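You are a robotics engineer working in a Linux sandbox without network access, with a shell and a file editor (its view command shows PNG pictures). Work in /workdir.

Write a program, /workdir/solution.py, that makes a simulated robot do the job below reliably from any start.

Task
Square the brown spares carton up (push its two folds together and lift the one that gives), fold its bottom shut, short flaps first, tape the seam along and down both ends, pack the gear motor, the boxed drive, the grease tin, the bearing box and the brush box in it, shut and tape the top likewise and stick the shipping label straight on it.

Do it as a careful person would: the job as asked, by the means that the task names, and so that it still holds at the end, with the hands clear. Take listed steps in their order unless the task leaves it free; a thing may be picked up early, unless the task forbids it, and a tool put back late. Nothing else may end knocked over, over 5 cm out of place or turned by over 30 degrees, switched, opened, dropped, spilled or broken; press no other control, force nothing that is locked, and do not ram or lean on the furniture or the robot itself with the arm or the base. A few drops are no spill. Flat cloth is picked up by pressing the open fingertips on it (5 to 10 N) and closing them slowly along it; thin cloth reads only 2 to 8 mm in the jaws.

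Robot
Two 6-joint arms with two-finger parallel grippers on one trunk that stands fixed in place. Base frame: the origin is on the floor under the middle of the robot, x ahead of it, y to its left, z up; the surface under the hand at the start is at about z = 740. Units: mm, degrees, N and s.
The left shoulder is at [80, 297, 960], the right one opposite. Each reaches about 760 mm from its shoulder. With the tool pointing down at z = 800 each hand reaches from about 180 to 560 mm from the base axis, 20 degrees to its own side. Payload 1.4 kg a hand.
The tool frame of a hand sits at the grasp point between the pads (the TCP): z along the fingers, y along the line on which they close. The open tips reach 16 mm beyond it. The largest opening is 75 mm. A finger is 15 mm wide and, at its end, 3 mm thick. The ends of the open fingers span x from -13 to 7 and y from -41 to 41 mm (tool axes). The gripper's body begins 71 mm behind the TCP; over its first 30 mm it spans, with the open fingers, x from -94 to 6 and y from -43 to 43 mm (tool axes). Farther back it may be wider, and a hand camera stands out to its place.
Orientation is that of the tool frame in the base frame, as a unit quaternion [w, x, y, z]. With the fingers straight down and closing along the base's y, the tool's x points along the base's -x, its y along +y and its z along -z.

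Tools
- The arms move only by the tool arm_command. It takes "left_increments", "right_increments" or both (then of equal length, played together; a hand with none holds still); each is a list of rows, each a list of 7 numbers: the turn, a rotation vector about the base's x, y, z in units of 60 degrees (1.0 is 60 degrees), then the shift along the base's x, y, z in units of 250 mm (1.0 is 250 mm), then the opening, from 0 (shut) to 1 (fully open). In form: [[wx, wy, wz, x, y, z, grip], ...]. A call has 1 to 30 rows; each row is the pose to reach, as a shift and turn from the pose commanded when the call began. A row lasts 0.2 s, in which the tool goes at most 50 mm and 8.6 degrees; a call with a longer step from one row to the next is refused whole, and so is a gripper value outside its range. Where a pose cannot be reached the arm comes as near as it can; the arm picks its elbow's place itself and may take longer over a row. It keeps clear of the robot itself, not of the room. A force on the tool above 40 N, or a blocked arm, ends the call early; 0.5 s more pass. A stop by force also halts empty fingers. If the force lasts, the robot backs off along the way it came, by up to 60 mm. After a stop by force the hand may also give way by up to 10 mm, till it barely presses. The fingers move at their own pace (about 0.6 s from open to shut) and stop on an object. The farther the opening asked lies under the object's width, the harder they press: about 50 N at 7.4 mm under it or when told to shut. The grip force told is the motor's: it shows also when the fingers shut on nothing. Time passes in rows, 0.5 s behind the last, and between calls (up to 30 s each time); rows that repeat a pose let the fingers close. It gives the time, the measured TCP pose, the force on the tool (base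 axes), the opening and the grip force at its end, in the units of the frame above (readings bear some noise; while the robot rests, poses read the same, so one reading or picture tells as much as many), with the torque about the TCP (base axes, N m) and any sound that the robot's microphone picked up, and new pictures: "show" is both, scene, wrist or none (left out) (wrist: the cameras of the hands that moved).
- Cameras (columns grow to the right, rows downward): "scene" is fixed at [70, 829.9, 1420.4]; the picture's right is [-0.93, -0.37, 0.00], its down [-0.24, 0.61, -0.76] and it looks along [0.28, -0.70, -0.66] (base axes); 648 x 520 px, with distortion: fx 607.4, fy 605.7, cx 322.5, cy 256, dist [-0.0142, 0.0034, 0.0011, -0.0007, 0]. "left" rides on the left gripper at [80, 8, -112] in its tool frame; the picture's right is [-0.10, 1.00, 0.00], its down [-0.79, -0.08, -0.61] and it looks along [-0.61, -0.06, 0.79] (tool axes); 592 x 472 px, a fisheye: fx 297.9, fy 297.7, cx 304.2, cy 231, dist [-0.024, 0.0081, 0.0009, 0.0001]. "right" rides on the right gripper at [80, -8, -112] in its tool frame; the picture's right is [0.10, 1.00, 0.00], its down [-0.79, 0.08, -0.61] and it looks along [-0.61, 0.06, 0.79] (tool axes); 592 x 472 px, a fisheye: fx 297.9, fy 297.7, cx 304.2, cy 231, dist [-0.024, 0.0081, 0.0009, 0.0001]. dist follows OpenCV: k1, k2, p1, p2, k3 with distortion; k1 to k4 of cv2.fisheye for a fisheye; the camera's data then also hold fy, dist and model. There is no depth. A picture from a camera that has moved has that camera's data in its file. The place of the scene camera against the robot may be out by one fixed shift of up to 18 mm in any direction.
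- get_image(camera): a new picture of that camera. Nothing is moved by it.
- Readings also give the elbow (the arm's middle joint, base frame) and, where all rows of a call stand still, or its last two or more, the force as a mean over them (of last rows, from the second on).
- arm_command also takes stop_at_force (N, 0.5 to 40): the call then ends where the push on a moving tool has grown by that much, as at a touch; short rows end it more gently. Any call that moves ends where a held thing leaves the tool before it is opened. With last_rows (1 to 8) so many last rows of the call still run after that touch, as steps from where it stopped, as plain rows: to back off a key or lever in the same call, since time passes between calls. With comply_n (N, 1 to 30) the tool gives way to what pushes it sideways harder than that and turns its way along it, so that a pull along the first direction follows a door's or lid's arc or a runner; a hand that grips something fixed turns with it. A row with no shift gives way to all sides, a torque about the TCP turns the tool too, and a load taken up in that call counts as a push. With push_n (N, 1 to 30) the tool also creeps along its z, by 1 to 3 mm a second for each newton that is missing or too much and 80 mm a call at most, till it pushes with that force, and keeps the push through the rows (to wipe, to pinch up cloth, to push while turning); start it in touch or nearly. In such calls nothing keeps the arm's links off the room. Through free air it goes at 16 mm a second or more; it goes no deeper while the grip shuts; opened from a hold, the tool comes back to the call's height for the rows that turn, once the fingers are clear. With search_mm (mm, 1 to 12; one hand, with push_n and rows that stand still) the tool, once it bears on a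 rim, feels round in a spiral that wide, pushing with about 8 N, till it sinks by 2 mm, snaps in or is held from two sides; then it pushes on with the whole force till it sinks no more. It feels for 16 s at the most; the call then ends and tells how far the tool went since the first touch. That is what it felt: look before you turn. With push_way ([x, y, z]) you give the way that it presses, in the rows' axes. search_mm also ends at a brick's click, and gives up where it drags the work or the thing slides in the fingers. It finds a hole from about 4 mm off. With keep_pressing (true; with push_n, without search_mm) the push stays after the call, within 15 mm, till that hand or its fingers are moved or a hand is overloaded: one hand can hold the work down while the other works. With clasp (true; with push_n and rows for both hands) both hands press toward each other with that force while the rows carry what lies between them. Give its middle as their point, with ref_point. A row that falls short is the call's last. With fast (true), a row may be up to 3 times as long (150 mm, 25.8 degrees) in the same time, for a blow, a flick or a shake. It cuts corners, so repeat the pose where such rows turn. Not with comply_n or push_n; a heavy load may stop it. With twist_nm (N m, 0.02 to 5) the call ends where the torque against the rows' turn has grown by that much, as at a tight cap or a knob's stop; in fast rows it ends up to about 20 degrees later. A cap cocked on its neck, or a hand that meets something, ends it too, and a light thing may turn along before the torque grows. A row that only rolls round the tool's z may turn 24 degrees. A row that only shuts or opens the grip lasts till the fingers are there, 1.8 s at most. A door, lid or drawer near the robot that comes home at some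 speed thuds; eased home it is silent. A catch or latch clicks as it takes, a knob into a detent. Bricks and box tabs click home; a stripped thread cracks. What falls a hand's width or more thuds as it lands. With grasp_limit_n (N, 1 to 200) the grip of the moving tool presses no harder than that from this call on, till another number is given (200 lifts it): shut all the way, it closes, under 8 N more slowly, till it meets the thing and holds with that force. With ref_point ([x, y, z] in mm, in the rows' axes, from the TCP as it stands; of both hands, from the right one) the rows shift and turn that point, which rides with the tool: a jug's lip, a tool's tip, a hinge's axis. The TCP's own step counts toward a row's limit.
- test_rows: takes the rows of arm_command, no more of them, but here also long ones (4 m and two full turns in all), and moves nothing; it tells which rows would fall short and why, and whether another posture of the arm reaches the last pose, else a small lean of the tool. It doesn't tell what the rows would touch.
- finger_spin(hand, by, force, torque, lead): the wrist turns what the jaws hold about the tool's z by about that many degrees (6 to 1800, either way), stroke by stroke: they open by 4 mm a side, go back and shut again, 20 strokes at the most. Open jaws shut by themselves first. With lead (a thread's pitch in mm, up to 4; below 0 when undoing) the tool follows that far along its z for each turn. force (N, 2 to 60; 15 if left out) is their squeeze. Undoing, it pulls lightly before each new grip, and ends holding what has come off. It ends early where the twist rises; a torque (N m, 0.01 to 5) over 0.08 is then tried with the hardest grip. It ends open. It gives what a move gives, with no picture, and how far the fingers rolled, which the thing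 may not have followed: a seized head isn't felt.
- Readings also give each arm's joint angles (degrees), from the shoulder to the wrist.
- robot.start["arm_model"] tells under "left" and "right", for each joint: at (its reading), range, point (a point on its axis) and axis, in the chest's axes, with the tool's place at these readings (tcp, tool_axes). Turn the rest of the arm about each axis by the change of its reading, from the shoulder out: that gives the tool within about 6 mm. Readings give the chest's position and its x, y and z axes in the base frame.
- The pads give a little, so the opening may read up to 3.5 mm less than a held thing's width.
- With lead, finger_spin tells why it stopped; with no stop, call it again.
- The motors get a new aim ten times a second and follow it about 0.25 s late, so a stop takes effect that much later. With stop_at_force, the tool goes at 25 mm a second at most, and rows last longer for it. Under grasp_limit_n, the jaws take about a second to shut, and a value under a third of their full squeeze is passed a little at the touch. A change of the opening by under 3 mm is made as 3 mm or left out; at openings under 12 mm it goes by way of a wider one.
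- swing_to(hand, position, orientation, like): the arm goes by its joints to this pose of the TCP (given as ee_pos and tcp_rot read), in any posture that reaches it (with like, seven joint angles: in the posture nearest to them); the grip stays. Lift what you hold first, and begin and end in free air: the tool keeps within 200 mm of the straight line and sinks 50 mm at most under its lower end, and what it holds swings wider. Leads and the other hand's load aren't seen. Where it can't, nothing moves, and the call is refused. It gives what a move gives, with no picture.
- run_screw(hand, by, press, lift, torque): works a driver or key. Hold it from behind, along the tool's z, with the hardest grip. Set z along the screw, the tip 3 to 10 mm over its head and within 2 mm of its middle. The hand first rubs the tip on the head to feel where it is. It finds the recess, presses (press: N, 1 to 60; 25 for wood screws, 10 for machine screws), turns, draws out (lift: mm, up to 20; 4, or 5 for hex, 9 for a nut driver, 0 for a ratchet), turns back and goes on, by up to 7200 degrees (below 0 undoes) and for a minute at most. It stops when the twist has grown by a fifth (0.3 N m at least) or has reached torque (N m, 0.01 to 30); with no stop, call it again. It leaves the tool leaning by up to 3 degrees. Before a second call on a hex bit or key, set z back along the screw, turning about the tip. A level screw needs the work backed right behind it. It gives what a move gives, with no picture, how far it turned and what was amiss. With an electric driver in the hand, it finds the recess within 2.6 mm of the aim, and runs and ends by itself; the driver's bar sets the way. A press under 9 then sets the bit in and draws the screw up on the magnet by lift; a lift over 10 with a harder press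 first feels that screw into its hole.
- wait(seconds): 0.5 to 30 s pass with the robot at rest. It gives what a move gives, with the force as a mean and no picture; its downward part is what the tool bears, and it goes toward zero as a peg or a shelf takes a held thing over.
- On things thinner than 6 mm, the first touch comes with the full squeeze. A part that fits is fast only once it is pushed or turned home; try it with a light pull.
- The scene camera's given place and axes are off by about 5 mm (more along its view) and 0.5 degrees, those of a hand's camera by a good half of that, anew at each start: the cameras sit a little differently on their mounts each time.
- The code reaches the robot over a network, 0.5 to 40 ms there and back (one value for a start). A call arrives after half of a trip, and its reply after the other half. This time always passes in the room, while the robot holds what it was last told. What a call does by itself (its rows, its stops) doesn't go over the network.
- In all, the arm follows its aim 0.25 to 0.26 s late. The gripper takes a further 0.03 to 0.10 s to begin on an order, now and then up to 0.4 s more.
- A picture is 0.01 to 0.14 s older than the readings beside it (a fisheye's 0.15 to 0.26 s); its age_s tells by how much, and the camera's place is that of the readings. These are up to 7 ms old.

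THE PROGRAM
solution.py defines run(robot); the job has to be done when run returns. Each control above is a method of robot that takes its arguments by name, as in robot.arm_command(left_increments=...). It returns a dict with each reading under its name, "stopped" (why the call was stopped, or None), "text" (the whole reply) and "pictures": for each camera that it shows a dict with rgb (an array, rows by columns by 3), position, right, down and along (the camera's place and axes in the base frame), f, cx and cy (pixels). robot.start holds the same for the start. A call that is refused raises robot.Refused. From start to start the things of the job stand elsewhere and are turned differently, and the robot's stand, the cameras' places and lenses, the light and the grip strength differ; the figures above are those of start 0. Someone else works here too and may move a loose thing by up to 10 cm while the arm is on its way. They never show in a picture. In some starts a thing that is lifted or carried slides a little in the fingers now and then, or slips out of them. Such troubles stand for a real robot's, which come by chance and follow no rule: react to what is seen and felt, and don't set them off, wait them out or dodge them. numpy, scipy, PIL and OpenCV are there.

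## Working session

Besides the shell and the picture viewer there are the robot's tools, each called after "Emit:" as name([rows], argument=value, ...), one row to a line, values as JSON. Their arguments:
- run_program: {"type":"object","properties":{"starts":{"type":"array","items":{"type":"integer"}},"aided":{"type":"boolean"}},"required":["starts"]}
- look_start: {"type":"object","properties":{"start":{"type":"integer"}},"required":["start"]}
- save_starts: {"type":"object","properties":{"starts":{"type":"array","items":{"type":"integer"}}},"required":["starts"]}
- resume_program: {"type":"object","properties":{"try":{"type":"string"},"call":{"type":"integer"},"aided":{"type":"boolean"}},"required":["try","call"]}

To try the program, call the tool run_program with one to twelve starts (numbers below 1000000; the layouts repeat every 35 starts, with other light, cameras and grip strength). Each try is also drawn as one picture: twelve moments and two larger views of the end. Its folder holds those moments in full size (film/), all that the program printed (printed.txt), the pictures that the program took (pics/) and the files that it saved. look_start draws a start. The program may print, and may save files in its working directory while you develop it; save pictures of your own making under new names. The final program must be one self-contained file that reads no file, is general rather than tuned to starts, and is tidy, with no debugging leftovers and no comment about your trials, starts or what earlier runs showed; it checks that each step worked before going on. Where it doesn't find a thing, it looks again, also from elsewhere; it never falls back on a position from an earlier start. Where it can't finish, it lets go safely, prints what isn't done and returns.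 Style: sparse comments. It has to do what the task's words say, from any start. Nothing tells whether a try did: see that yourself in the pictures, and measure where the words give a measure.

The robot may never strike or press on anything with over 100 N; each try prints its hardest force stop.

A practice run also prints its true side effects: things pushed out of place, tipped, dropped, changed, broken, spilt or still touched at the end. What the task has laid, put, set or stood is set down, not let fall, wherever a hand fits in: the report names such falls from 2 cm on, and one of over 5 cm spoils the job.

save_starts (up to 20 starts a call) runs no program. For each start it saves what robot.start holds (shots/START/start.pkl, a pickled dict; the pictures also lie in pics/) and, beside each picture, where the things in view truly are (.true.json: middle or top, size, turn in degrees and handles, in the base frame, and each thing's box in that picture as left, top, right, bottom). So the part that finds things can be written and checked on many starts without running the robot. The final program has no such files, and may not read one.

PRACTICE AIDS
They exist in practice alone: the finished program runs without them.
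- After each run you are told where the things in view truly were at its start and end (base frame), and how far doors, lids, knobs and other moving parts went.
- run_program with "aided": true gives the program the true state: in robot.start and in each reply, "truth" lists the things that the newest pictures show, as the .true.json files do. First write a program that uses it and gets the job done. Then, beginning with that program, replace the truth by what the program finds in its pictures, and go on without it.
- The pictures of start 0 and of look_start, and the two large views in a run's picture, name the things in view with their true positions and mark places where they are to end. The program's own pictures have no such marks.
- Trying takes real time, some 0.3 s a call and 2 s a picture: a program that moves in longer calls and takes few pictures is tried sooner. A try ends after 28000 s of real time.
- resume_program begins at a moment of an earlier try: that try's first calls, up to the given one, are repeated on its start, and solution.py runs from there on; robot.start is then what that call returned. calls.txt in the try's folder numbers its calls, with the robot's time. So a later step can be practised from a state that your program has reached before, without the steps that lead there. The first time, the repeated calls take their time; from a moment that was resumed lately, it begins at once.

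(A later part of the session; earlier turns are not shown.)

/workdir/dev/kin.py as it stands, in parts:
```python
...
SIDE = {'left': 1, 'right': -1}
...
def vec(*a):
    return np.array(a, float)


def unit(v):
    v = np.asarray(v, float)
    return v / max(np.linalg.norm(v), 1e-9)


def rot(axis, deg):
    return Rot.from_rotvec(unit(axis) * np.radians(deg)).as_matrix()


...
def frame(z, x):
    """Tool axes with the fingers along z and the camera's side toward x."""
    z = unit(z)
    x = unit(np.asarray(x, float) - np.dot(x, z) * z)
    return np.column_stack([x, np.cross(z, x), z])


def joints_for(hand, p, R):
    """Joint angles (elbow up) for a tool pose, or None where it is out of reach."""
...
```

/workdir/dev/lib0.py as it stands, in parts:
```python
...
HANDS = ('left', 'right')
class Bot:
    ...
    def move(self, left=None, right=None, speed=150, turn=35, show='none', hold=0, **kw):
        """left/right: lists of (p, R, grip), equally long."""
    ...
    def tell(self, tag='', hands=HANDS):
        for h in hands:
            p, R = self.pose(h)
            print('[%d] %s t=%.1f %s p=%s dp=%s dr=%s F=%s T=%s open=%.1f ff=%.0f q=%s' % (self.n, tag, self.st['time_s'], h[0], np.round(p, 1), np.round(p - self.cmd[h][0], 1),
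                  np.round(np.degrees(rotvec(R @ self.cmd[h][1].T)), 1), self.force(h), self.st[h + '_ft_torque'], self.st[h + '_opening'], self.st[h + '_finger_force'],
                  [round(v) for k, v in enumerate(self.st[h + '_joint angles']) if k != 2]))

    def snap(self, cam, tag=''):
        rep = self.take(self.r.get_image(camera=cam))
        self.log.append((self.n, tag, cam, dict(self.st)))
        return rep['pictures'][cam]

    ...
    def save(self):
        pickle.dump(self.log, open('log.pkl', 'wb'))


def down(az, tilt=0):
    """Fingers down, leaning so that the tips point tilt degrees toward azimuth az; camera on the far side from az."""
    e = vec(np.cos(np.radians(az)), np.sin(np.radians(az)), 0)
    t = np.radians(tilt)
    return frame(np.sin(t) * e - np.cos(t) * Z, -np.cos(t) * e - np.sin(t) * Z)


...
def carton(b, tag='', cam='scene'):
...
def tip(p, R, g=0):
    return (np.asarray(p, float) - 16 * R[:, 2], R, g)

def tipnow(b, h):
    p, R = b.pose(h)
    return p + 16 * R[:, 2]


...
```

View /tmp/m.png

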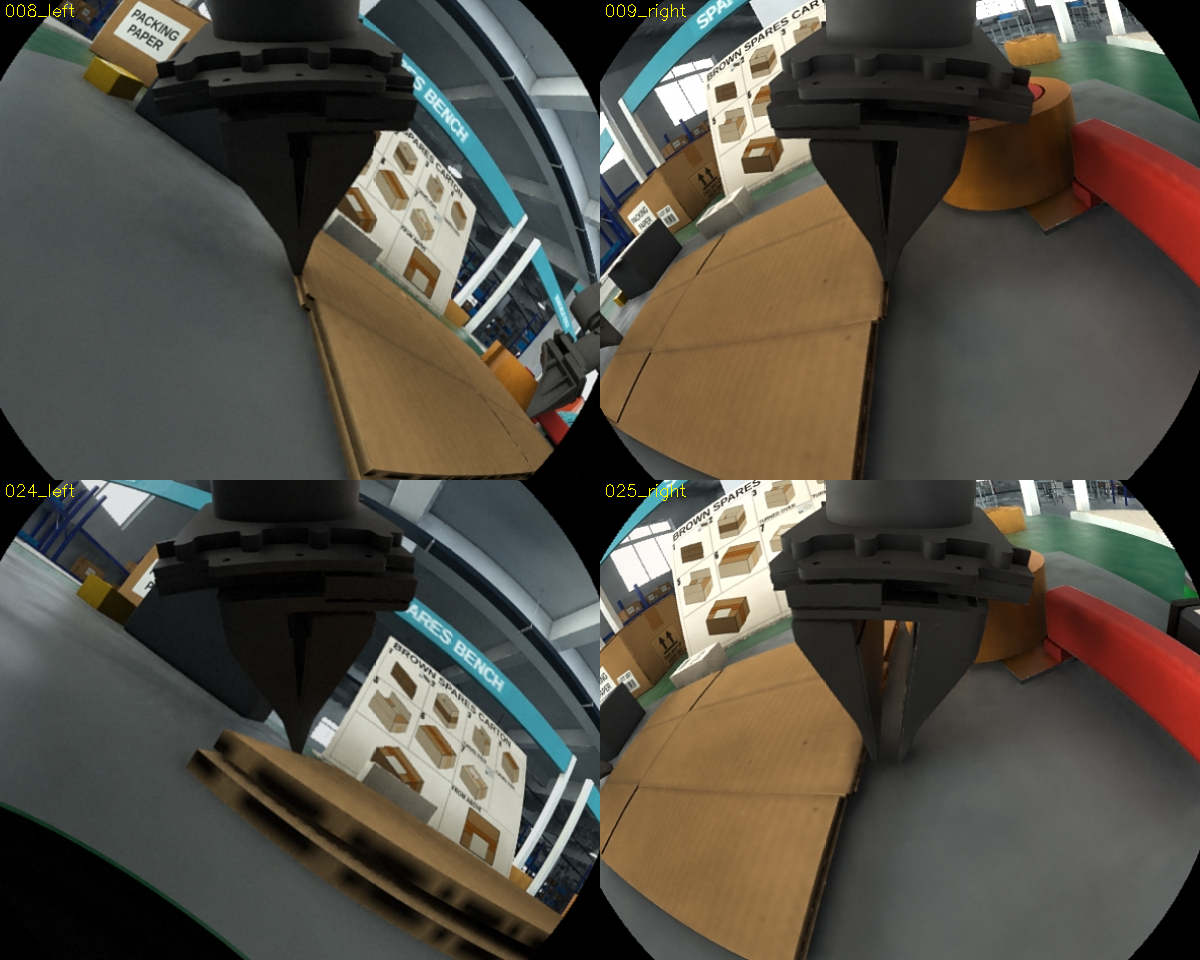

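```bash
cd /workdir/dev; cat >> kin.py <<'E'


def chain(hand, q):
    """Tool pose, and the six joints' points and axes, at the joint angles q."""
    s = SIDE[hand]
    a = np.radians(q)
    e, n = vec(np.cos(a[0]), -s * np.sin(a[0]), 0), vec(s * np.sin(a[0]), np.cos(a[0]), 0)
    way = lambda t: np.sin(t) * e + np.cos(t) * Z
    pitch = a[1] + a[2] + a[3]
    shoulder = vec(60, 300 * s, 960) + 20 * e
    elbow = shoulder + 264 * way(a[1])
    wrist = elbow + 252.25 * way(a[1] + a[2] - np.radians(13.76))
    w = wrist + 74 * way(pitch)
    x0 = way(pitch + np.pi / 2)
    z = rot(x0, -s * (q[4] - 90)) @ way(pitch)
    R = frame(z, rot(z, -s * q[5]) @ x0)
    points = np.array([shoulder - 20 * e, shoulder, elbow, wrist, w, w])
    return w + R @ vec(44, 0, 166.3), R, points, np.array([-s * Z, n, n, n, -s * x0, -s * z])
E
python3 - <<'E'
from kin import *
exec(open('lib0.py').read())
for h in HANDS:
    q=vec(10,30,100,20,60,40); p,R,P,A=chain(h,q); print(joints_for(h,p,R))
RL = rot(X, -42) @ down(0, 30); RR=rot(X,25)@down(0,15); x=365; zl=740.63; zr=750.83
D={('left',3):([34.5,33.4,4.4],[5.9,-6.6,6.9],[-0.8,13.7,5.3],[0.05,-0.04,0]),('left',6):([60.9,60.4,3.3],[10.5,-9.7,15.2],[1,20,5.6],[.09,-.03,.09]),
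('right',3):([-9.7,-36.6,-9.9],[-7.9,2.5,-2.7],[-3.9,-14.2,9.9],[-.04,-.02,.05]),('right',6):([-17.1,-66.6,-19.5],[-14.5,5,-5.2],[-6.1,-25.7,20.6],[-.13,.04,.06])}
for (h,k),(dp,dr,F,T) in D.items():
    d=12*k
    p,R,_=tip(vec(x,190-d,zl), rot(X,-d*.15)@RL) if h=='left' else tip(vec(x,-190+d,zr+2+k*1.5), rot(X,d*.15)@RR)
    qc=joints_for(h,p,R); q=joints_for(h,p+dp,Rot.from_rotvec(np.radians(dr)).as_matrix()@R)
    pp,RR_,P,A=chain(h,q)
    tau=np.array([a@(np.cross(pp-o,F)/1000+T) for o,a in zip(P,A)])
    print(h,np.round(q),np.round(q-qc,2),np.round(tau,2),np.round(tau/np.radians(q-qc)))
E
```

```text
[ 10.  30. 100.  20.  60.  40.]
[ 10.  30. 100.  20.  60.  40.]
left [ -0.  36. 151. -55.  59.  29.] [-3.28 -1.35 -0.33 -3.61  6.85 -2.07] [-4.46 -1.53 -0.54 -0.58  1.41 -0.35] [78. 65. 93.  9. 12. 10.]
left [  4.  42. 150. -68.  68.  38.] [-5.2  -1.71 -0.66 -4.5  14.93 -3.36] [-7.36 -1.9  -0.86 -0.89  2.7  -0.51] [81. 64. 75. 11. 10.  9.]
right [  7.  25. 134.   3.  71.  16.] [-2.73 -0.99  0.71  4.95  7.01 -2.74] [-3.69 -1.69  0.76  0.99  1.38 -0.48] [77. 98. 62. 12. 11. 10.]
right [  9.  26. 135.   3.  73.  20.] [-4.94 -1.89  1.16 10.39 12.46 -4.93] [-6.58 -3.61  1.1   1.82  2.48 -0.83] [ 76. 109.  54.  10.  11.  10.]
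```

```bash
cd /workdir; ls; ls dev runs; cat dev/kin.py; cat dev/lib0.py; cat dev/mk.sh dev/pr.sh
```

```text
__pycache__
dev
pics
runs
shots
solution.py
start0
dev:
camerr.py
e1.py
e2.py
e3.py
e4.py
geo.py
kin.py
lib0.py
mk.sh
mont.py
pr.sh
sil.py

runs:
002_start1
004_start20
005_start5
006_start5
007_start5
008_start5
009_start5
010_start5
import numpy as np
from scipy.spatial.transform import Rotation as Rot

X, Y, Z = np.eye(3)
SIDE = {'left': 1, 'right': -1}
LIMITS = np.array([[-148, 173], [-88, 118], [2, 175], [-88, 88], [2, 178], [-118, 118]], float)


def vec(*a):
    return np.array(a, float)


def unit(v):
    v = np.asarray(v, float)
    return v / max(np.linalg.norm(v), 1e-9)


def rot(axis, deg):
    return Rot.from_rotvec(unit(axis) * np.radians(deg)).as_matrix()


def rotvec(R):
    return Rot.from_matrix(R).as_rotvec()


def frame(z, x):
    """Tool axes with the fingers along z and the camera's side toward x."""
    z = unit(z)
    x = unit(np.asarray(x, float) - np.dot(x, z) * z)
    return np.column_stack([x, np.cross(z, x), z])


def joints_for(hand, p, R):
    """Joint angles (elbow up) for a tool pose, or None where it is out of reach."""
    s = SIDE[hand]
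    w = p - 166.3 * R[:, 2] - 44 * R[:, 0] - vec(60, 300 * s, 960)
    az = np.arctan2(w[1], w[0])
    e, n = vec(np.cos(az), np.sin(az), 0), vec(-np.sin(az), np.cos(az), 0)
    z = R[:, 2]
    out = np.arcsin(np.clip(z @ n, -1, 1))
    pitch = np.arctan2(z @ e, z[2])
    if pitch < -np.pi / 4:
        pitch += 2 * np.pi
    r, h = w @ e - 20 - 74 * np.sin(pitch), w[2] - 74 * np.cos(pitch)
    c = (r * r + h * h - 264 ** 2 - 252.25 ** 2) / (2 * 264 * 252.25)
    if abs(c) > 1:
        return None
    bend = np.arccos(c)
    q2 = np.arctan2(r, h) - np.arctan2(252.25 * np.sin(bend), 264 + 252.25 * np.cos(bend))
    q3 = bend + np.radians(13.76)
    x0 = np.cos(pitch) * e - np.sin(pitch) * Z
    roll = np.arctan2(R[:, 0] @ np.cross(z, x0), R[:, 0] @ x0)
    return np.degrees([-s * az, q2, q3, pitch - q2 - q3, np.pi / 2 + s * out, -s * roll])


def margin(hand, p, R):
    """Degrees left to the nearest joint stop or to the stretched elbow."""
    q = joints_for(hand, p, R)
    if q is None:
        return -99.0
    return min((q - LIMITS[:, 0]).min(), (LIMITS[:, 1] - q).min(), (q[2] - 24) / 2)


def chain(hand, q):
    """Tool pose, and the six joints' points and axes, at the joint angles q."""
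    s = SIDE[hand]
    a = np.radians(q)
    e, n = vec(np.cos(a[0]), -s * np.sin(a[0]), 0), vec(s * np.sin(a[0]), np.cos(a[0]), 0)
    way = lambda t: np.sin(t) * e + np.cos(t) * Z
    pitch = a[1] + a[2] + a[3]
    shoulder = vec(60, 300 * s, 960) + 20 * e
    elbow = shoulder + 264 * way(a[1])
    wrist = elbow + 252.25 * way(a[1] + a[2] - np.radians(13.76))
    w = wrist + 74 * way(pitch)
    x0 = way(pitch + np.pi / 2)
    z = rot(x0, -s * (q[4] - 90)) @ way(pitch)
    R = frame(z, rot(z, -s * q[5]) @ x0)
    points = np.array([shoulder - 20 * e, shoulder, elbow, wrist, w, w])
    return w + R @ vec(44, 0, 166.3), R, points, np.array([-s * Z, n, n, n, -s * x0, -s * z])

import pickle, time, json
import cv2

HANDS = ('left', 'right')


class Bot:
    def __init__(self, robot):
        self.r = robot
        self.last = robot.start
        self.cmd = {h: self.pose(h) for h in HANDS}
        self.grip = {h: min(1.0, self.last[h + '_opening'] / 75) for h in HANDS}
        self.st = dict(robot.start)
        self.n = 0
        self.log = []

    def pose(self, h):
        d = getattr(self, 'st', self.last)
        q = d[h + '_tcp_rot']
        return np.array(d[h + '_ee_pos'], float), Rot.from_quat([*q[1:], q[0]]).as_matrix()

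    def force(self, h):
        return np.array(self.st[h + '_contact_force'])

    def take(self, rep):
        self.last = rep
        self.st.update(rep)
        self.n += 1
        for ln in rep.get('text', '').split('\n'):
            if ln.split(':')[0] not in rep and 'joints allow' not in ln and ln.strip() and ln != 'taken':
                print('   >>', self.n, ln[:300])
        return rep

    def move(self, left=None, right=None, speed=150, turn=35, show='none', hold=0, **kw):
        """left/right: lists of (p, R, grip), equally long."""
        paths = {h: w for h, w in (('left', left), ('right', right)) if w}
        cur = {h: (*self.cmd[h], self.grip[h]) for h in paths}
        rows = {h: [] for h in paths}
        for i in range(max(len(w) for w in paths.values())):
            nxt = {}
            for h, w in paths.items():
                t = w[min(i, len(w) - 1)]
                nxt[h] = tuple(c if v is None else v for c, v in zip(cur[h], tuple(t) + (None,) * (3 - len(t))))
            n = max(max(np.linalg.norm(nxt[h][0] - cur[h][0]) / (speed * .2), np.degrees(np.linalg.norm(rotvec(nxt[h][1] @ cur[h][1].T))) / (turn * .2)) for h in paths)
            n = max(1, int(np.ceil(n - 1e-6)))
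            for h in paths:
                w = rotvec(nxt[h][1] @ cur[h][1].T)
                for k in range(1, n + 1):
                    f = k / n
                    rows[h].append((cur[h][0] + f * (nxt[h][0] - cur[h][0]), Rot.from_rotvec(f * w).as_matrix() @ cur[h][1], nxt[h][2]))
            cur = nxt
        for h in rows:
            rows[h] += [rows[h][-1]] * hold
        N = len(next(iter(rows.values())))
        for h in rows:
            m = [margin(h, p, R) for p, R, g in rows[h]]
            if min(m) < 1:
                k = int(np.argmin(m))
                print('!! REACH', h, k, N, np.round(rows[h][k][0]), joints_for(h, *rows[h][k][:2]))
        i = 0
        while i < N:
            j = min(N, i + (24 if N - i > 24 else 30))
            args = {}
            for h in rows:
                p0, R0 = self.cmd[h]
                args[h + '_increments'] = [[*(rotvec(R @ R0.T) / np.radians(60)), *((p - p0) / 250), float(g)] for p, R, g in rows[h][i:j]]
                args[h + '_increments'] = [[float(v) for v in r] for r in args[h + '_increments']]
            if j == N and show != 'none':
                args['show'] = show
            rep = self.take(self.r.arm_command(**args, **kw))
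            for h in rows:
                self.cmd[h] = rows[h][j - 1][:2]
                self.grip[h] = rows[h][j - 1][2]
            if rep['stopped']:
                print('STOPPED', rep['stopped'])
                for h in rows:
                    self.cmd[h] = self.pose(h)
                return rep
            i = j
        return rep

    def tell(self, tag='', hands=HANDS):
        for h in hands:
            p, R = self.pose(h)
            print('[%d] %s t=%.1f %s p=%s dp=%s dr=%s F=%s T=%s open=%.1f ff=%.0f q=%s' % (self.n, tag, self.st['time_s'], h[0], np.round(p, 1), np.round(p - self.cmd[h][0], 1),
                  np.round(np.degrees(rotvec(R @ self.cmd[h][1].T)), 1), self.force(h), self.st[h + '_ft_torque'], self.st[h + '_opening'], self.st[h + '_finger_force'],
                  [round(v) for k, v in enumerate(self.st[h + '_joint angles']) if k != 2]))

    def snap(self, cam, tag=''):
        rep = self.take(self.r.get_image(camera=cam))
        self.log.append((self.n, tag, cam, dict(self.st)))
        return rep['pictures'][cam]

    def truth(self):
        t = self.st.get('truth')
        if isinstance(t, dict):
            t = t.get('things', t)
        return {x['name'].replace('brown spares ', ''): x for x in t}

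    def save(self):
        pickle.dump(self.log, open('log.pkl', 'wb'))


def down(az, tilt=0):
    """Fingers down, leaning so that the tips point tilt degrees toward azimuth az; camera on the far side from az."""
    e = vec(np.cos(np.radians(az)), np.sin(np.radians(az)), 0)
    t = np.radians(tilt)
    return frame(np.sin(t) * e - np.cos(t) * Z, -np.cos(t) * e - np.sin(t) * Z)


def cam_at(hand, c, target, up):
    """Tool pose which puts the hand camera at c, looking at target."""
    s = SIDE[hand]
    A = np.array([[-0.10 * s, 1, 0], [-0.79, -0.08 * s, -0.61], [-0.61, -0.06 * s, 0.79]]).T
    A = Rot.from_matrix(A).as_matrix()
    z = unit(np.asarray(target, float) - c)
    d = unit(np.asarray(up, float) - np.dot(up, z) * z)
    R = np.column_stack([np.cross(d, z), d, z]) @ A.T
    return c - R @ vec(80, 8 * s, -112), R


def look(b, hand, c, target, up, g=1):
    p, R = cam_at(hand, np.asarray(c, float), target, up)
    print('look', hand, np.round(p), joints_for(hand, p, R) if joints_for(hand, p, R) is None else np.round(joints_for(hand, p, R)))
    return (p, R, g)


def carton(b, tag='', cam='scene'):
    if cam:
        b.snap(cam, tag)
    t = b.truth()
    c = t.get('carton')
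    s = '' if c is None else 'c=%s yaw=%s tilt=%s' % (c['centre'], c['yaw'], c['tilt'])
    print('   CARTON', tag, s, ' '.join('%s=%d' % (''.join(w[0] for w in k.split()[1:]), v['now']) for k, v in sorted(t.items()) if 'now' in v))
    return t


def tip(p, R, g=0):
    return (np.asarray(p, float) - 16 * R[:, 2], R, g)

def tipnow(b, h):
    p, R = b.pose(h)
    return p + 16 * R[:, 2]


def touch(b, h, R, xy, z0, z1, f=4, g=0):
    b.move(**{h: [tip(vec(*xy, z0), R, g)]}, speed=60)
    b.move(**{h: [tip(vec(*xy, z1), R, g)]}, speed=10, stop_at_force=f)
    b.tell('touch', [h])
    return tipnow(b, h)[2]

#!/bin/bash
cd /workdir/dev; cat kin.py lib0.py "$@" > ../solution.py; python3 -m py_compile ../solution.py
#!/bin/bash
cut -c1-${1:-190} $(ls -d /workdir/runs/* | sort -t/ -k4 -n | tail -1)/printed.txt
```

```bash
cd /workdir; cat dev/e3.py; echo ------; cat dev/e4.py; echo -----; cat dev/mont.py; echo ----; cat dev/geo.py; echo ---; cat dev/camerr.py
```

```text
def run(robot):
    b = Bot(robot)
    RL = rot(X, -42) @ down(0, 30)
    RRf = lambda a: rot(X, a) @ down(0, 15)
    RR = RRf(25)
    x = 365
    b.move(left=[tip(vec(x,220,870), RL), tip(vec(x,215,765), RL)], right=[tip(vec(x,-212,870), RR),tip(vec(x,-212,765), RR)]); b.tell()
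    zl = touch(b, 'left', RL, (x, 212), 755, 730)
    zr = touch(b, 'right', RR, (x, -210), 755, 730)
    print(zl, zr)
    b.move(left=[tip(vec(x,190,zl), RL)], right=[tip(vec(x,-190,zr+2), RR)], speed=30); b.tell()
    b.snap('left'); b.snap('right')
    for k in range(1, 8):
        d = 12 * k
        b.move(left=[tip(vec(x,190-d,zl), rot(X,-d*.15)@RL)], right=[tip(vec(x,-190+d,zr+2+k*1.5), rot(X,d*.15)@RR)], speed=30); b.tell()
        t = carton(b)
        if t['carton left wall']['now'] > 8: break
    b.snap('left'); b.snap('right')
    b.save()
------
def run(robot):
    b = Bot(robot)
    b.move(left=[(vec(300,330,1000), down(0,0), 1)], right=[(vec(330,-300,950), down(0,0), 1)])
    P = vec(340,-130,860)
    L = look(b,'left',vec(380,170,950),vec(380,-130,950),Z)
    b.move(left=[(vec(350,250,1000), down(-70,30), 1), L], right=[(P, down(0,0), 1)]); b.tell(); b.snap('left','xz_open')
    b.move(right=[(vec(380,-170,860), down(90,0), 1)]); b.tell(); b.snap('left','yz_open')
    b.move(right=[(vec(380,-170,860), down(90,0), 0)],hold=4); b.tell(); b.snap('left','yz_shut'); b.snap('right')
    b.move(right=[(P, down(0,0), 0),(vec(380,-130,860), down(-80,0), 0)]); b.tell(); b.snap('left','yz_shut2')
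    b.snap('scene')
    b.save()
-----
#!/usr/bin/env python3
import sys,cv2,glob,numpy as np,os
# usage: mont.py run cols scale [ids...]
run=sys.argv[1]
if run=='last': run=sorted(glob.glob('/workdir/runs/*'),key=lambda s:(int(os.path.basename(s).split('_')[0]),s))[-1]
elif not os.path.isdir(run): run=sorted(glob.glob('/workdir/runs/%s*'%run))[-1]
cols=int(sys.argv[2]); sc=float(sys.argv[3])
fs=sorted(glob.glob(run+'/pics/*.png'))
if len(sys.argv)>4:
    o=[]
    for a in sys.argv[4:]:
        if ':' in a: 
            i,j=a.split(':'); o+=fs[int(i) if i else None:int(j) if j else None]
        else: o+=[f for f in fs if os.path.basename(f).startswith(a) or os.path.basename(f)[:-4].endswith('_'+a)]
    fs=o
ims=[]
for f in fs:
    im=cv2.imread(f)
    if 'scene' not in os.path.basename(f): im=im[::-1,::-1]
    im=cv2.resize(im,(int(600*sc),int(480*sc)),interpolation=cv2.INTER_CUBIC if sc>1 else cv2.INTER_AREA)
    cv2.putText(im,os.path.basename(f)[:-4],(4,16),0,.55,(0,255,255),1)
    ims.append(im)
while len(ims)%cols: ims.append(ims[0]*0)
cv2.imwrite('/tmp/m.png',np.vstack([np.hstack(ims[i:i+cols]) for i in range(0,len(ims),cols)]))
print(run,len(fs))
----
import json,cv2,numpy as np,glob,os
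from camerr import proj
def load(f):
    p=json.load(open(f[:-4]+'.json')); p['rgb']=cv2.imread(f)[:,:,::-1].copy(); return p
def rays(p,uv):
    uv=np.asarray(uv,float).reshape(-1,2); R=np.array([p['right'],p['down'],p['along']]).T
    x=(uv[:,0]-p['cx'])/p['f']; y=(uv[:,1]-p['cy'])/p['fy']; k=p['dist']
    if p['model']=='fisheye':
        td=np.hypot(x,y); th=td.copy()
        for _ in range(8): th=td/(1+k[0]*th**2+k[1]*th**4+k[2]*th**6+k[3]*th**8)
        s=np.sin(th)/np.maximum(td,1e-9); d=np.c_[x*s,y*s,np.cos(th)]
    else:
        u=cv2.undistortPoints(uv.reshape(-1,1,2),np.array([[p['f'],0,p['cx']],[0,p['fy'],p['cy']],[0,0,1]]),np.array(k,float)).reshape(-1,2); d=np.c_[u,np.ones(len(u))]
    return d@R.T
def onz(p,uv,z):
    d=rays(p,uv); o=np.array(p['position']); return o+d*((z-o[2])/d[:,2])[:,None]
def warp(p,o,ex,ey,w,h,s=1.0):
    u,v=np.meshgrid(np.arange(int(w*s))/s,np.arange(int(h*s))/s)
    P=np.asarray(o,float)+u.reshape(-1,1)*np.asarray(ex,float)+v.reshape(-1,1)*np.asarray(ey,float)
    m=proj(p,P).reshape(*u.shape,2).astype(np.float32)
    return cv2.remap(p['rgb'],m[...,0],m[...,1],cv2.INTER_CUBIC)
def top(p,z=740,x=(150,1100),y=(-700,700),s=1.0,grid=100):
    im=warp(p,(x[1],y[1],z),(0,-1,0),(-1,0,0),y[1]-y[0],x[1]-x[0],s).copy()
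    if grid:
        for X in range(-(-x[0]//grid)*grid,x[1],grid):
            for Y in range(-(-y[0]//grid)*grid,y[1],grid):
                c=(int((y[1]-Y)*s),int((x[1]-X)*s)); cv2.drawMarker(im,c,(255,0,255),0,6)
            cv2.putText(im,str(X),(0,int((x[1]-X)*s)),0,.45,(255,255,0),1)
        for Y in range(-(-y[0]//grid)*grid,y[1],grid): cv2.putText(im,str(Y),(int((y[1]-Y)*s)-10,12),0,.45,(255,255,0),1)
    return im
def show(im,f='/tmp/m.png'): cv2.imwrite(f,im[:,:,::-1])
---
import json,pickle,numpy as np,cv2
from scipy.optimize import least_squares
from scipy.spatial.transform import Rotation as Rot
def proj(p,P,R=None,t=None):
    if R is None: R=np.array([p['right'],p['down'],p['along']]).T; t=np.array(p['position'])
    X=(np.asarray(P,float)-t)@R
    if p['model']=='fisheye':
        r=np.hypot(X[:,0],X[:,1]); th=np.arctan2(r,X[:,2]); k=p['dist']
        td=th*(1+k[0]*th**2+k[1]*th**4+k[2]*th**6+k[3]*th**8); s=td/np.maximum(r,1e-9)
        return np.c_[p['f']*X[:,0]*s+p['cx'],p['fy']*X[:,1]*s+p['cy']]
    x,y=X[:,0]/X[:,2],X[:,1]/X[:,2]; r2=x*x+y*y; k=p['dist']; a=1+k[0]*r2+k[1]*r2**2+k[4]*r2**3
    return np.c_[p['f']*(x*a+2*k[2]*x*y+k[3]*(r2+2*x*x))+p['cx'],p['fy']*(y*a+k[2]*(r2+2*y*y)+2*k[3]*x*y)+p['cy']]
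def corners(t):
    s=np.array(t['size'])/2; a=np.radians(t['yaw']); R=np.array([[np.cos(a),-np.sin(a),0],[np.sin(a),np.cos(a),0],[0,0,1]])
    return np.array([[i,j,k] for i in(-1,1) for j in(-1,1) for k in(-1,1)])*s@R.T+t['centre']
if __name__=='__main__':
  for i in range(0,37,2):
    s=pickle.load(open(f'shots/{i}/start.pkl','rb'))
    for c in ['scene','left','right']:
        p=s['pictures'][c]; H,W=p['rgb'].shape[:2]
        th=[t for t in json.load(open(f'shots/{i}/pics/000_{c}.true.json'))['things'] if 'box' in t and 'size' in t and len(t['size'])==3 and t['name']!='red tape gun']
        R0=np.array([p['right'],p['down'],p['along']]).T; t0=np.array(p['position'])
        def res(v):
            R=Rot.from_rotvec(v[:3]).as_matrix()@R0; o=[]
            for t in th:
                u=proj(p,corners(t),R,t0+v[3:]); b=np.r_[u.min(0),u.max(0)]; B=np.array(t['box'])
                ok=(B>1)&(B<np.array([W,H,W,H])-2)
                o+=list((b-B)[ok])
            return np.r_[o,v[3:]*0.02]
        if len(th)<3: continue
        r=least_squares(res,np.zeros(6),loss='soft_l1')
        print(i,c,len(th),'rms0 %.1f rms %.1f'%(np.sqrt(np.mean(res(np.zeros(6))**2)),np.sqrt(np.mean(r.fun**2))),np.round(np.degrees(r.x[:3]),1),np.round(r.x[3:],1))
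```

View /workdir/start0/pics/000_scene.png

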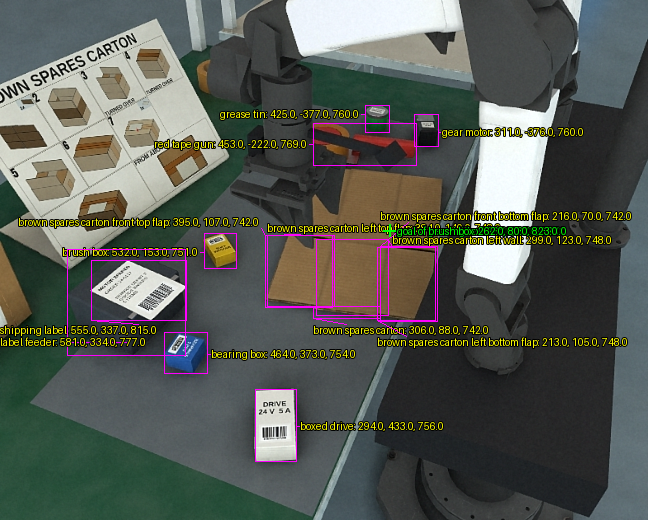

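```bash
cd /workdir; ls runs/010_start5 runs/010_start5/pics; cat runs/010_start5/printed.txt | cut -c1-220 | head -60; cat shots/5/pics/000_scene.true.json | head -c 5000
```

```text
runs/010_start5:
calls.txt
film
film.png
log.pkl
pics
printed.txt
solution.py

runs/010_start5/pics:
000_left.json
000_left.png
000_right.json
000_right.png
000_scene.json
000_scene.png
008_left.json
008_left.png
009_right.json
009_right.png
011_scene.json
011_scene.png
013_scene.json
013_scene.png
015_scene.json
015_scene.png
017_scene.json
017_scene.png
019_scene.json
019_scene.png
021_scene.json
021_scene.png
023_scene.json
023_scene.png
024_left.json
024_left.png
025_right.json
025_right.png
[1]  t=3.0 l p=[357.2 225.9 776.5] dp=[0.2 1.6 1.2] dr=[ 0.1 -0.5  0. ] F=[0.9 0.5 1.4] T=[0.01, 0.05, -0.03] open=0.0 ff=40 q=[-8, 25, 150, -28, 50, 16]
[1]  t=3.0 r p=[ 363.2 -219.7  780.2] dp=[ 2.3 -1.2  1.2] dr=[-0.1 -0.5 -0.1] F=[0.  0.5 0.3] T=[-0.02, -0.01, 0.03] open=0.0 ff=40 q=[2, 23, 132, 7, 67, 9]
STOPPED stopped in row 10 (left hand): the force on the tool changed by as much as was asked; the commanded pose now lies on the row's line, as far along as the tool got
[3] touch t=6.2 l p=[355.6 221.2 750.9] dp=[0. 0. 0.] dr=[0. 0. 0.] F=[-0.3  0.8  0.1] T=[0.01, 0.05, -0.03] open=0.0 ff=40 q=[-7, 32, 150, -36, 50, 17]
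STOPPED stopped in row 6 (right hand): the force on the tool changed by as much as was asked; the commanded pose now lies on the row's line, as far along as the tool got
[5] touch t=8.6 r p=[ 364.2 -217.5  764.8] dp=[0. 0. 0.] dr=[0. 0. 0.] F=[ 0.3 -0.5  0.3] T=[0.0, -0.02, 0.02] open=0.0 ff=40 q=[2, 26, 133, 4, 66, 9]
740.6304424653025 750.8298561233873
[6]  t=9.9 l p=[360.2 204.2 752.4] dp=[3.2 4.9 1.5] dr=[ 0.2 -0.6  0.6] F=[-0.7  2.6  0.7] T=[0.0, 0.05, 0.0] open=0.0 ff=40 q=[-3, 32, 151, -40, 53, 22]
[6]  t=9.9 r p=[ 359.4 -202.2  763.6] dp=[-1.5 -5.7 -3.2] dr=[-1.3  0.1 -0.5] F=[ 0.2 -1.   0.2] T=[0.0, -0.02, 0.05] open=0.0 ff=40 q=[6, 25, 134, 2, 69, 13]
[9]  t=10.9 l p=[368.8 201.4 752.2] dp=[11.8 13.8  1.6] dr=[ 2.  -2.4  2.1] F=[-0.9  6.5  3.1] T=[0.04, -0.01, 0.01] open=0.0 ff=40 q=[-2, 34, 151, -45, 54, 24]
[9]  t=10.9 r p=[ 357.5 -202.1  762.8] dp=[ -3.4 -17.1  -5.3] dr=[-3.5  0.7 -0.9] F=[-0.7 -6.   1.8] T=[-0.06, 0.0, 0.05] open=0.0 ff=40 q=[6, 25, 134, 3, 70, 13]
   CARTON  c=[392.0, 76.0, 742.0] yaw=-92.0 tilt=0 bbf=0 bw=178 fbf=0 lbf=0 ltf=0 lw=2 rbf=0 rw=2
[11]  t=11.8 l p=[378.4 199.7 753. ] dp=[21.4 23.8  2.7] dr=[ 3.4 -4.2  4. ] F=[-2.3 10.9  6.2] T=[0.0, 0.01, -0.08] open=0.0 ff=40 q=[-2, 35, 151, -50, 56, 26]
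[11]  t=11.8 r p=[ 355.4 -200.9  762.1] dp=[ -5.5 -27.5  -7.3] dr=[-5.6  1.4 -1.9] F=[ -1.  -10.6   7.6] T=[-0.07, 0.07, 0.07] open=0.0 ff=40 q=[6, 25, 134, 3, 70, 15]
   CARTON  c=[399.0, 75.0, 742.0] yaw=-94.0 tilt=0 bbf=0 bw=178 fbf=0 lbf=0 ltf=0 lw=2 rbf=0 rw=2
[13]  t=12.8 l p=[391.5 197.6 754.4] dp=[34.5 33.4  4.4] dr=[ 5.9 -6.6  6.9] F=[-0.8 13.7  5.3] T=[0.05, -0.04, 0.0] open=0.0 ff=40 q=[0, 36, 151, -55, 59, 29]
[13]  t=12.8 r p=[ 351.2 -198.4  760.8] dp=[ -9.7 -36.6  -9.9] dr=[-7.9  2.5 -2.7] F=[ -3.9 -14.2   9.9] T=[-0.04, -0.02, 0.05] open=0.0 ff=40 q=[7, 25, 134, 3, 71, 16]
   CARTON  c=[408.0, 74.0, 743.0] yaw=-97.0 tilt=1 bbf=0 bw=178 fbf=0 lbf=0 ltf=0 lw=2 rbf=0 rw=2
[15]  t=13.7 l p=[405.2 194.6 758.6] dp=[48.2 42.1  8.9] dr=[ 6.9 -9.   9.8] F=[ 0.3 16.2  5.7] T=[0.09, 0.0, 0.03] open=0.0 ff=40 q=[1, 38, 151, -61, 62, 33]
[15]  t=13.7 r p=[ 345.5 -196.5  757.7] dp=[-15.4 -46.3 -14.2] dr=[-10.5   3.9  -3.5] F=[ -5.  -14.5   8.8] T=[-0.15, 0.02, 0.03] open=0.0 ff=40 q=[8, 25, 135, 3, 72, 18]
   CARTON  c=[417.0, 72.0, 745.0] yaw=-100.0 tilt=2 bbf=0 bw=178 fbf=0 lbf=0 ltf=0 lw=2 rbf=0 rw=2
[17]  t=14.7 l p=[410.6 192.3 753.1] dp=[53.6 51.5  3.7] dr=[ 9.  -9.3 12.2] F=[ 0.6 17.5  5.9] T=[0.14, -0.04, 0.03] open=0.0 ff=40 q=[2, 41, 150, -64, 65, 35]
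[17]  t=14.7 r p=[ 343.7 -194.9  755.1] dp=[-17.2 -56.3 -18. ] dr=[-12.4   4.6  -4.4] F=[ -4.7 -20.   13.9] T=[-0.06, 0.06, 0.04] open=0.0 ff=40 q=[8, 26, 135, 3, 73, 19]
   CARTON  c=[420.0, 71.0, 743.0] yaw=-101.0 tilt=0 bbf=0 bw=178 fbf=0 lbf=0 ltf=0 lw=2 rbf=0 rw=2
[19]  t=15.6 l p=[417.9 189.4 752.3] dp=[60.9 60.4  3.3] dr=[10.5 -9.7 15.2] F=[ 1.  20.   5.6] T=[0.09, -0.03, 0.09] open=0.0 ff=40 q=[4, 42, 150, -68, 68, 38]
[19]  t=15.6 r p=[ 343.8 -193.6  754.9] dp=[-17.1 -66.6 -19.5] dr=[-14.5   5.   -5.2] F=[ -6.1 -25.7  20.6] T=[-0.13, 0.04, 0.06] open=0.0 ff=40 q=[9, 26, 135, 3, 73, 20]
   CARTON  c=[426.0, 69.0, 742.0] yaw=-103.0 tilt=0 bbf=0 bw=178 fbf=0 lbf=0 ltf=0 lw=2 rbf=0 rw=2
STOPPED stopped in row 2 (right hand): the force on the tool passed its limit at 43 N (the readings are from after the stop); the commanded pose is now the measured one
[21]  t=16.6 l p=[427.3 197.4 750.8] dp=[0. 0. 0.] dr=[0. 0. 0.] F=[-0.6  0.5  0.1] T=[0.03, -0.05, 0.02] open=0.0 ff=40 q=[4, 44, 150, -71, 71, 38]
[21]  t=16.6 r p=[ 341.4 -201.1  757.1] dp=[0. 0. 0.] dr=[0. 0. 0.] F=[-0.9 -0.9  3. ] T=[-0.08, 0.07, 0.03] open=10.0 ff=1 q=[8, 25, 135, 5, 76, 20]
   CARTON  c=[432.0, 71.0, 742.0] yaw=-104.0 tilt=0 bbf=0 bw=178 fbf=0 lbf=0 lw=2 rbf=0 rw=2
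{"time_s": 0.0, "things": [{"name": "brown spares carton", "centre": [385.0, 80.0, 742.0], "size": [230.0, 101.0, 4.0], "yaw": -90.0, "tilt": 0, "foot_top_z": [740.0, 743.0]}, {"name": "gear motor", "centre": [311.0, -405.0, 760.0], "size": [40.0, 92.0, 40.0], "yaw": -94.0, "tilt": 0, "foot_top_z": [740.0, 780.0], "box": [478, 389, 515, 430]}, {"name": "brown spares carton inside", "top": [340.0, 80.0, 823.0], "size": [218.0, 148.0], "yaw": -90.0}, {"name": "boxed drive", "centre": [587.0, 87.0, 756.0], "size": [50.0, 85.0, 32.0], "yaw": -173.0, "tilt": 0, "foot_top_z": [740.0, 772.0], "box": [354, 187, 394, 221]}, {"name": "grease tin", "centre": [374.0, -472.0, 760.0], "size": [50.0, 50.0, 40.0], "yaw": 178.0, "tilt": 0, "foot_top_z": [740.0, 780.0], "box": [520, 392, 543, 416]}, {"name": "bearing box", "centre": [252.0, 440.0, 754.0], "size": [42.0, 42.0, 28.0], "yaw": -60.0, "tilt": 0, "foot_top_z": [740.0, 768.0], "box": [170, 231, 191, 250]}, {"name": "brush box", "centre": [502.0, 400.0, 751.0], "size": [36.0, 56.0, 22.0], "yaw": -91.0, "tilt": 0, "foot_top_z": [740.0, 762.0]}, {"name": "shipping label", "centre": [505.0, 295.0, 815.0], "size": [76.0, 114.0, 0.0], "yaw": -90.0, "tilt": 0, "foot_top_z": [814.0, 816.0], "box": [272, 153, 309, 207]}, {"name": "label feeder", "centre": [531.0, 295.0, 777.0], "size": [120.0, 118.0, 75.0], "yaw": -90.0, "tilt": 0, "foot_top_z": [740.0, 815.0], "box": [266, 142, 323, 209]}, {"name": "brown spares carton left wall", "centre": [385.0, 115.0, 748.0], "moves": "turns", "axis": [-1.0, 0.0, 0.0], "pivot": [385.0, 35.0, 749.0], "now": 2.0, "shut_open": [90.0, 0.0], "box": [283, 233, 358, 299]}, {"name": "red tape gun", "centre": [409.0, -296.0, 769.0], "size": [307.0, 125.0, 58.0], "yaw": 10.0, "tilt": 0, "foot_top_z": [740.0,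 798.0], "handles": [[320.0, -329.0, 769.0]], "box": [450, 295, 525, 417]}, {"name": "brown spares carton left bottom flap", "centre": [298.0, 115.0, 748.0], "handles": [[265.0, 89.0, 749.0]], "moves": "turns", "axis": [0.0, -1.0, 0.03], "pivot": [338.0, 115.0, 748.0], "now": 0.0, "shut_open": [90.0, 0.0], "box": [265, 265, 337, 327]}, {"name": "brown spares carton left top flap", "centre": [472.0, 115.0, 748.0], "handles": [[505.0, 115.0, 748.0]], "moves": "turns", "axis": [0.0, 1.0, -0.03], "pivot": [432.0, 115.0, 748.0], "now": 0.0, "shut_open": [90.0, 0.0], "box": [305, 207, 375, 266]}, {"name": "brown spares carton front bottom flap", "centre": [294.0, 80.0, 742.0], "handles": [[261.0, 117.0, 742.0]], "moves": "turns", "axis": [0.0, 1.0, 0.0], "pivot": [334.0, 80.0, 742.0], "now": 0.0, "shut_open": [90.0, 0.0], "box": [265, 293, 342, 344]}, {"name": "brown spares carton front top flap", "centre": [476.0, 80.0, 742.0], "handles": [[509.0, 80.0, 742.0]], "moves": "turns", "axis": [0.0, -1.0, 0.0], "pivot": [436.0, 80.0, 742.0], "now": 0.0, "shut_open": [90.0, 0.0], "box": [322, 207, 377, 266]}, {"name": "brown spares carton right bottom flap", "centre": [298.0, -115.0, 745.0], "handles": [[265.0, -89.0, 744.0]], "moves": "turns", "axis": [0.0, 1.0, -0.03], "pivot": [338.0, -115.0, 745.0], "now": -0.0, "shut_open": [90.0, 0.0]}]}
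```

```bash
cd /workdir/dev; cat >> kin.py <<'EOF'

STIFFNESS = np.array([80, 80, 80, 10, 10, 10.0])


def pressing(hand, p, R, f, at=None):
    """The pose to command so that the soft arm rests at (p, R) while it exerts the force f."""
    q = joints_for(hand, p, R)
    if q is None:
        return p, R
    _, _, points, axes = chain(hand, q)
    at = p + 16 * R[:, 2] if at is None else at
    torque = np.einsum('ij,ij->i', axes, np.cross(at - points, f)) / 1000
    return chain(hand, q + np.degrees(torque / STIFFNESS))[:2]
EOF
cat > e5.py <<'EOF'
def ptip(h, p, R, f, g=0):
    P, Q = pressing(h, np.asarray(p, float) - 16 * R[:, 2], R, np.asarray(f, float))
    return (P, Q, g)

def run(robot):
    b = Bot(robot)
    RL = rot(X, -38) @ down(0, 0)
    RR = rot(X, 25) @ down(0, 0)
    x = 355
    b.move(left=[tip(vec(x,215,870), RL), tip(vec(x,212,765), RL)], right=[tip(vec(x,-212,870), RR),tip(vec(x,-210,765), RR)]); b.tell()
    def ground(h, R, y):
        b.move(**{h: [ptip(h, (x, y, 742), R, (0, 0, -5))]}, speed=25, hold=1); b.tell('ground', [h])
        return tipnow(b, h)[2]
    zl, zr = ground('left', RL, 212), ground('right', RR, -210)
    print(zl, zr)
    b.move(left=[ptip('left', (x,205,zl+.5), RL, (0,0,0))], right=[ptip('right', (x,-205,zr+7), RR, (0,0,0))], speed=30); b.tell()
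    b.move(left=[ptip('left', (x,198,zl), RL, (0,-4,-1))], right=[ptip('right', (x,-198,zr+7), RR, (0,4,0))], speed=30, hold=1); b.tell()
    yl, yr = tipnow(b,'left')[1], tipnow(b,'right')[1]
    print(tipnow(b,'left'), tipnow(b,'right'))
    b.snap('left'); b.snap('right'); carton(b)
    for f, dz in [(8, 8), (8, 16), (12, 25), (16, 25), (20, 25), (25, 25), (30, 25)]:
        u = unit(vec(0, yl - yr, -dz))
        b.move(left=[ptip('left', (x,yl,zl), RL, -f*u - Z)], right=[ptip('right', (x,yr,zr+7+dz), RR, f*u)], speed=40, hold=1); b.tell()
        print(tipnow(b,'left'), tipnow(b,'right'))
        t = carton(b)
        if t['carton left wall']['now'] > 8: break
    b.snap('left'); b.snap('right')
    b.save()
EOF
./mk.sh e5.py
```

```text
(no output)
```

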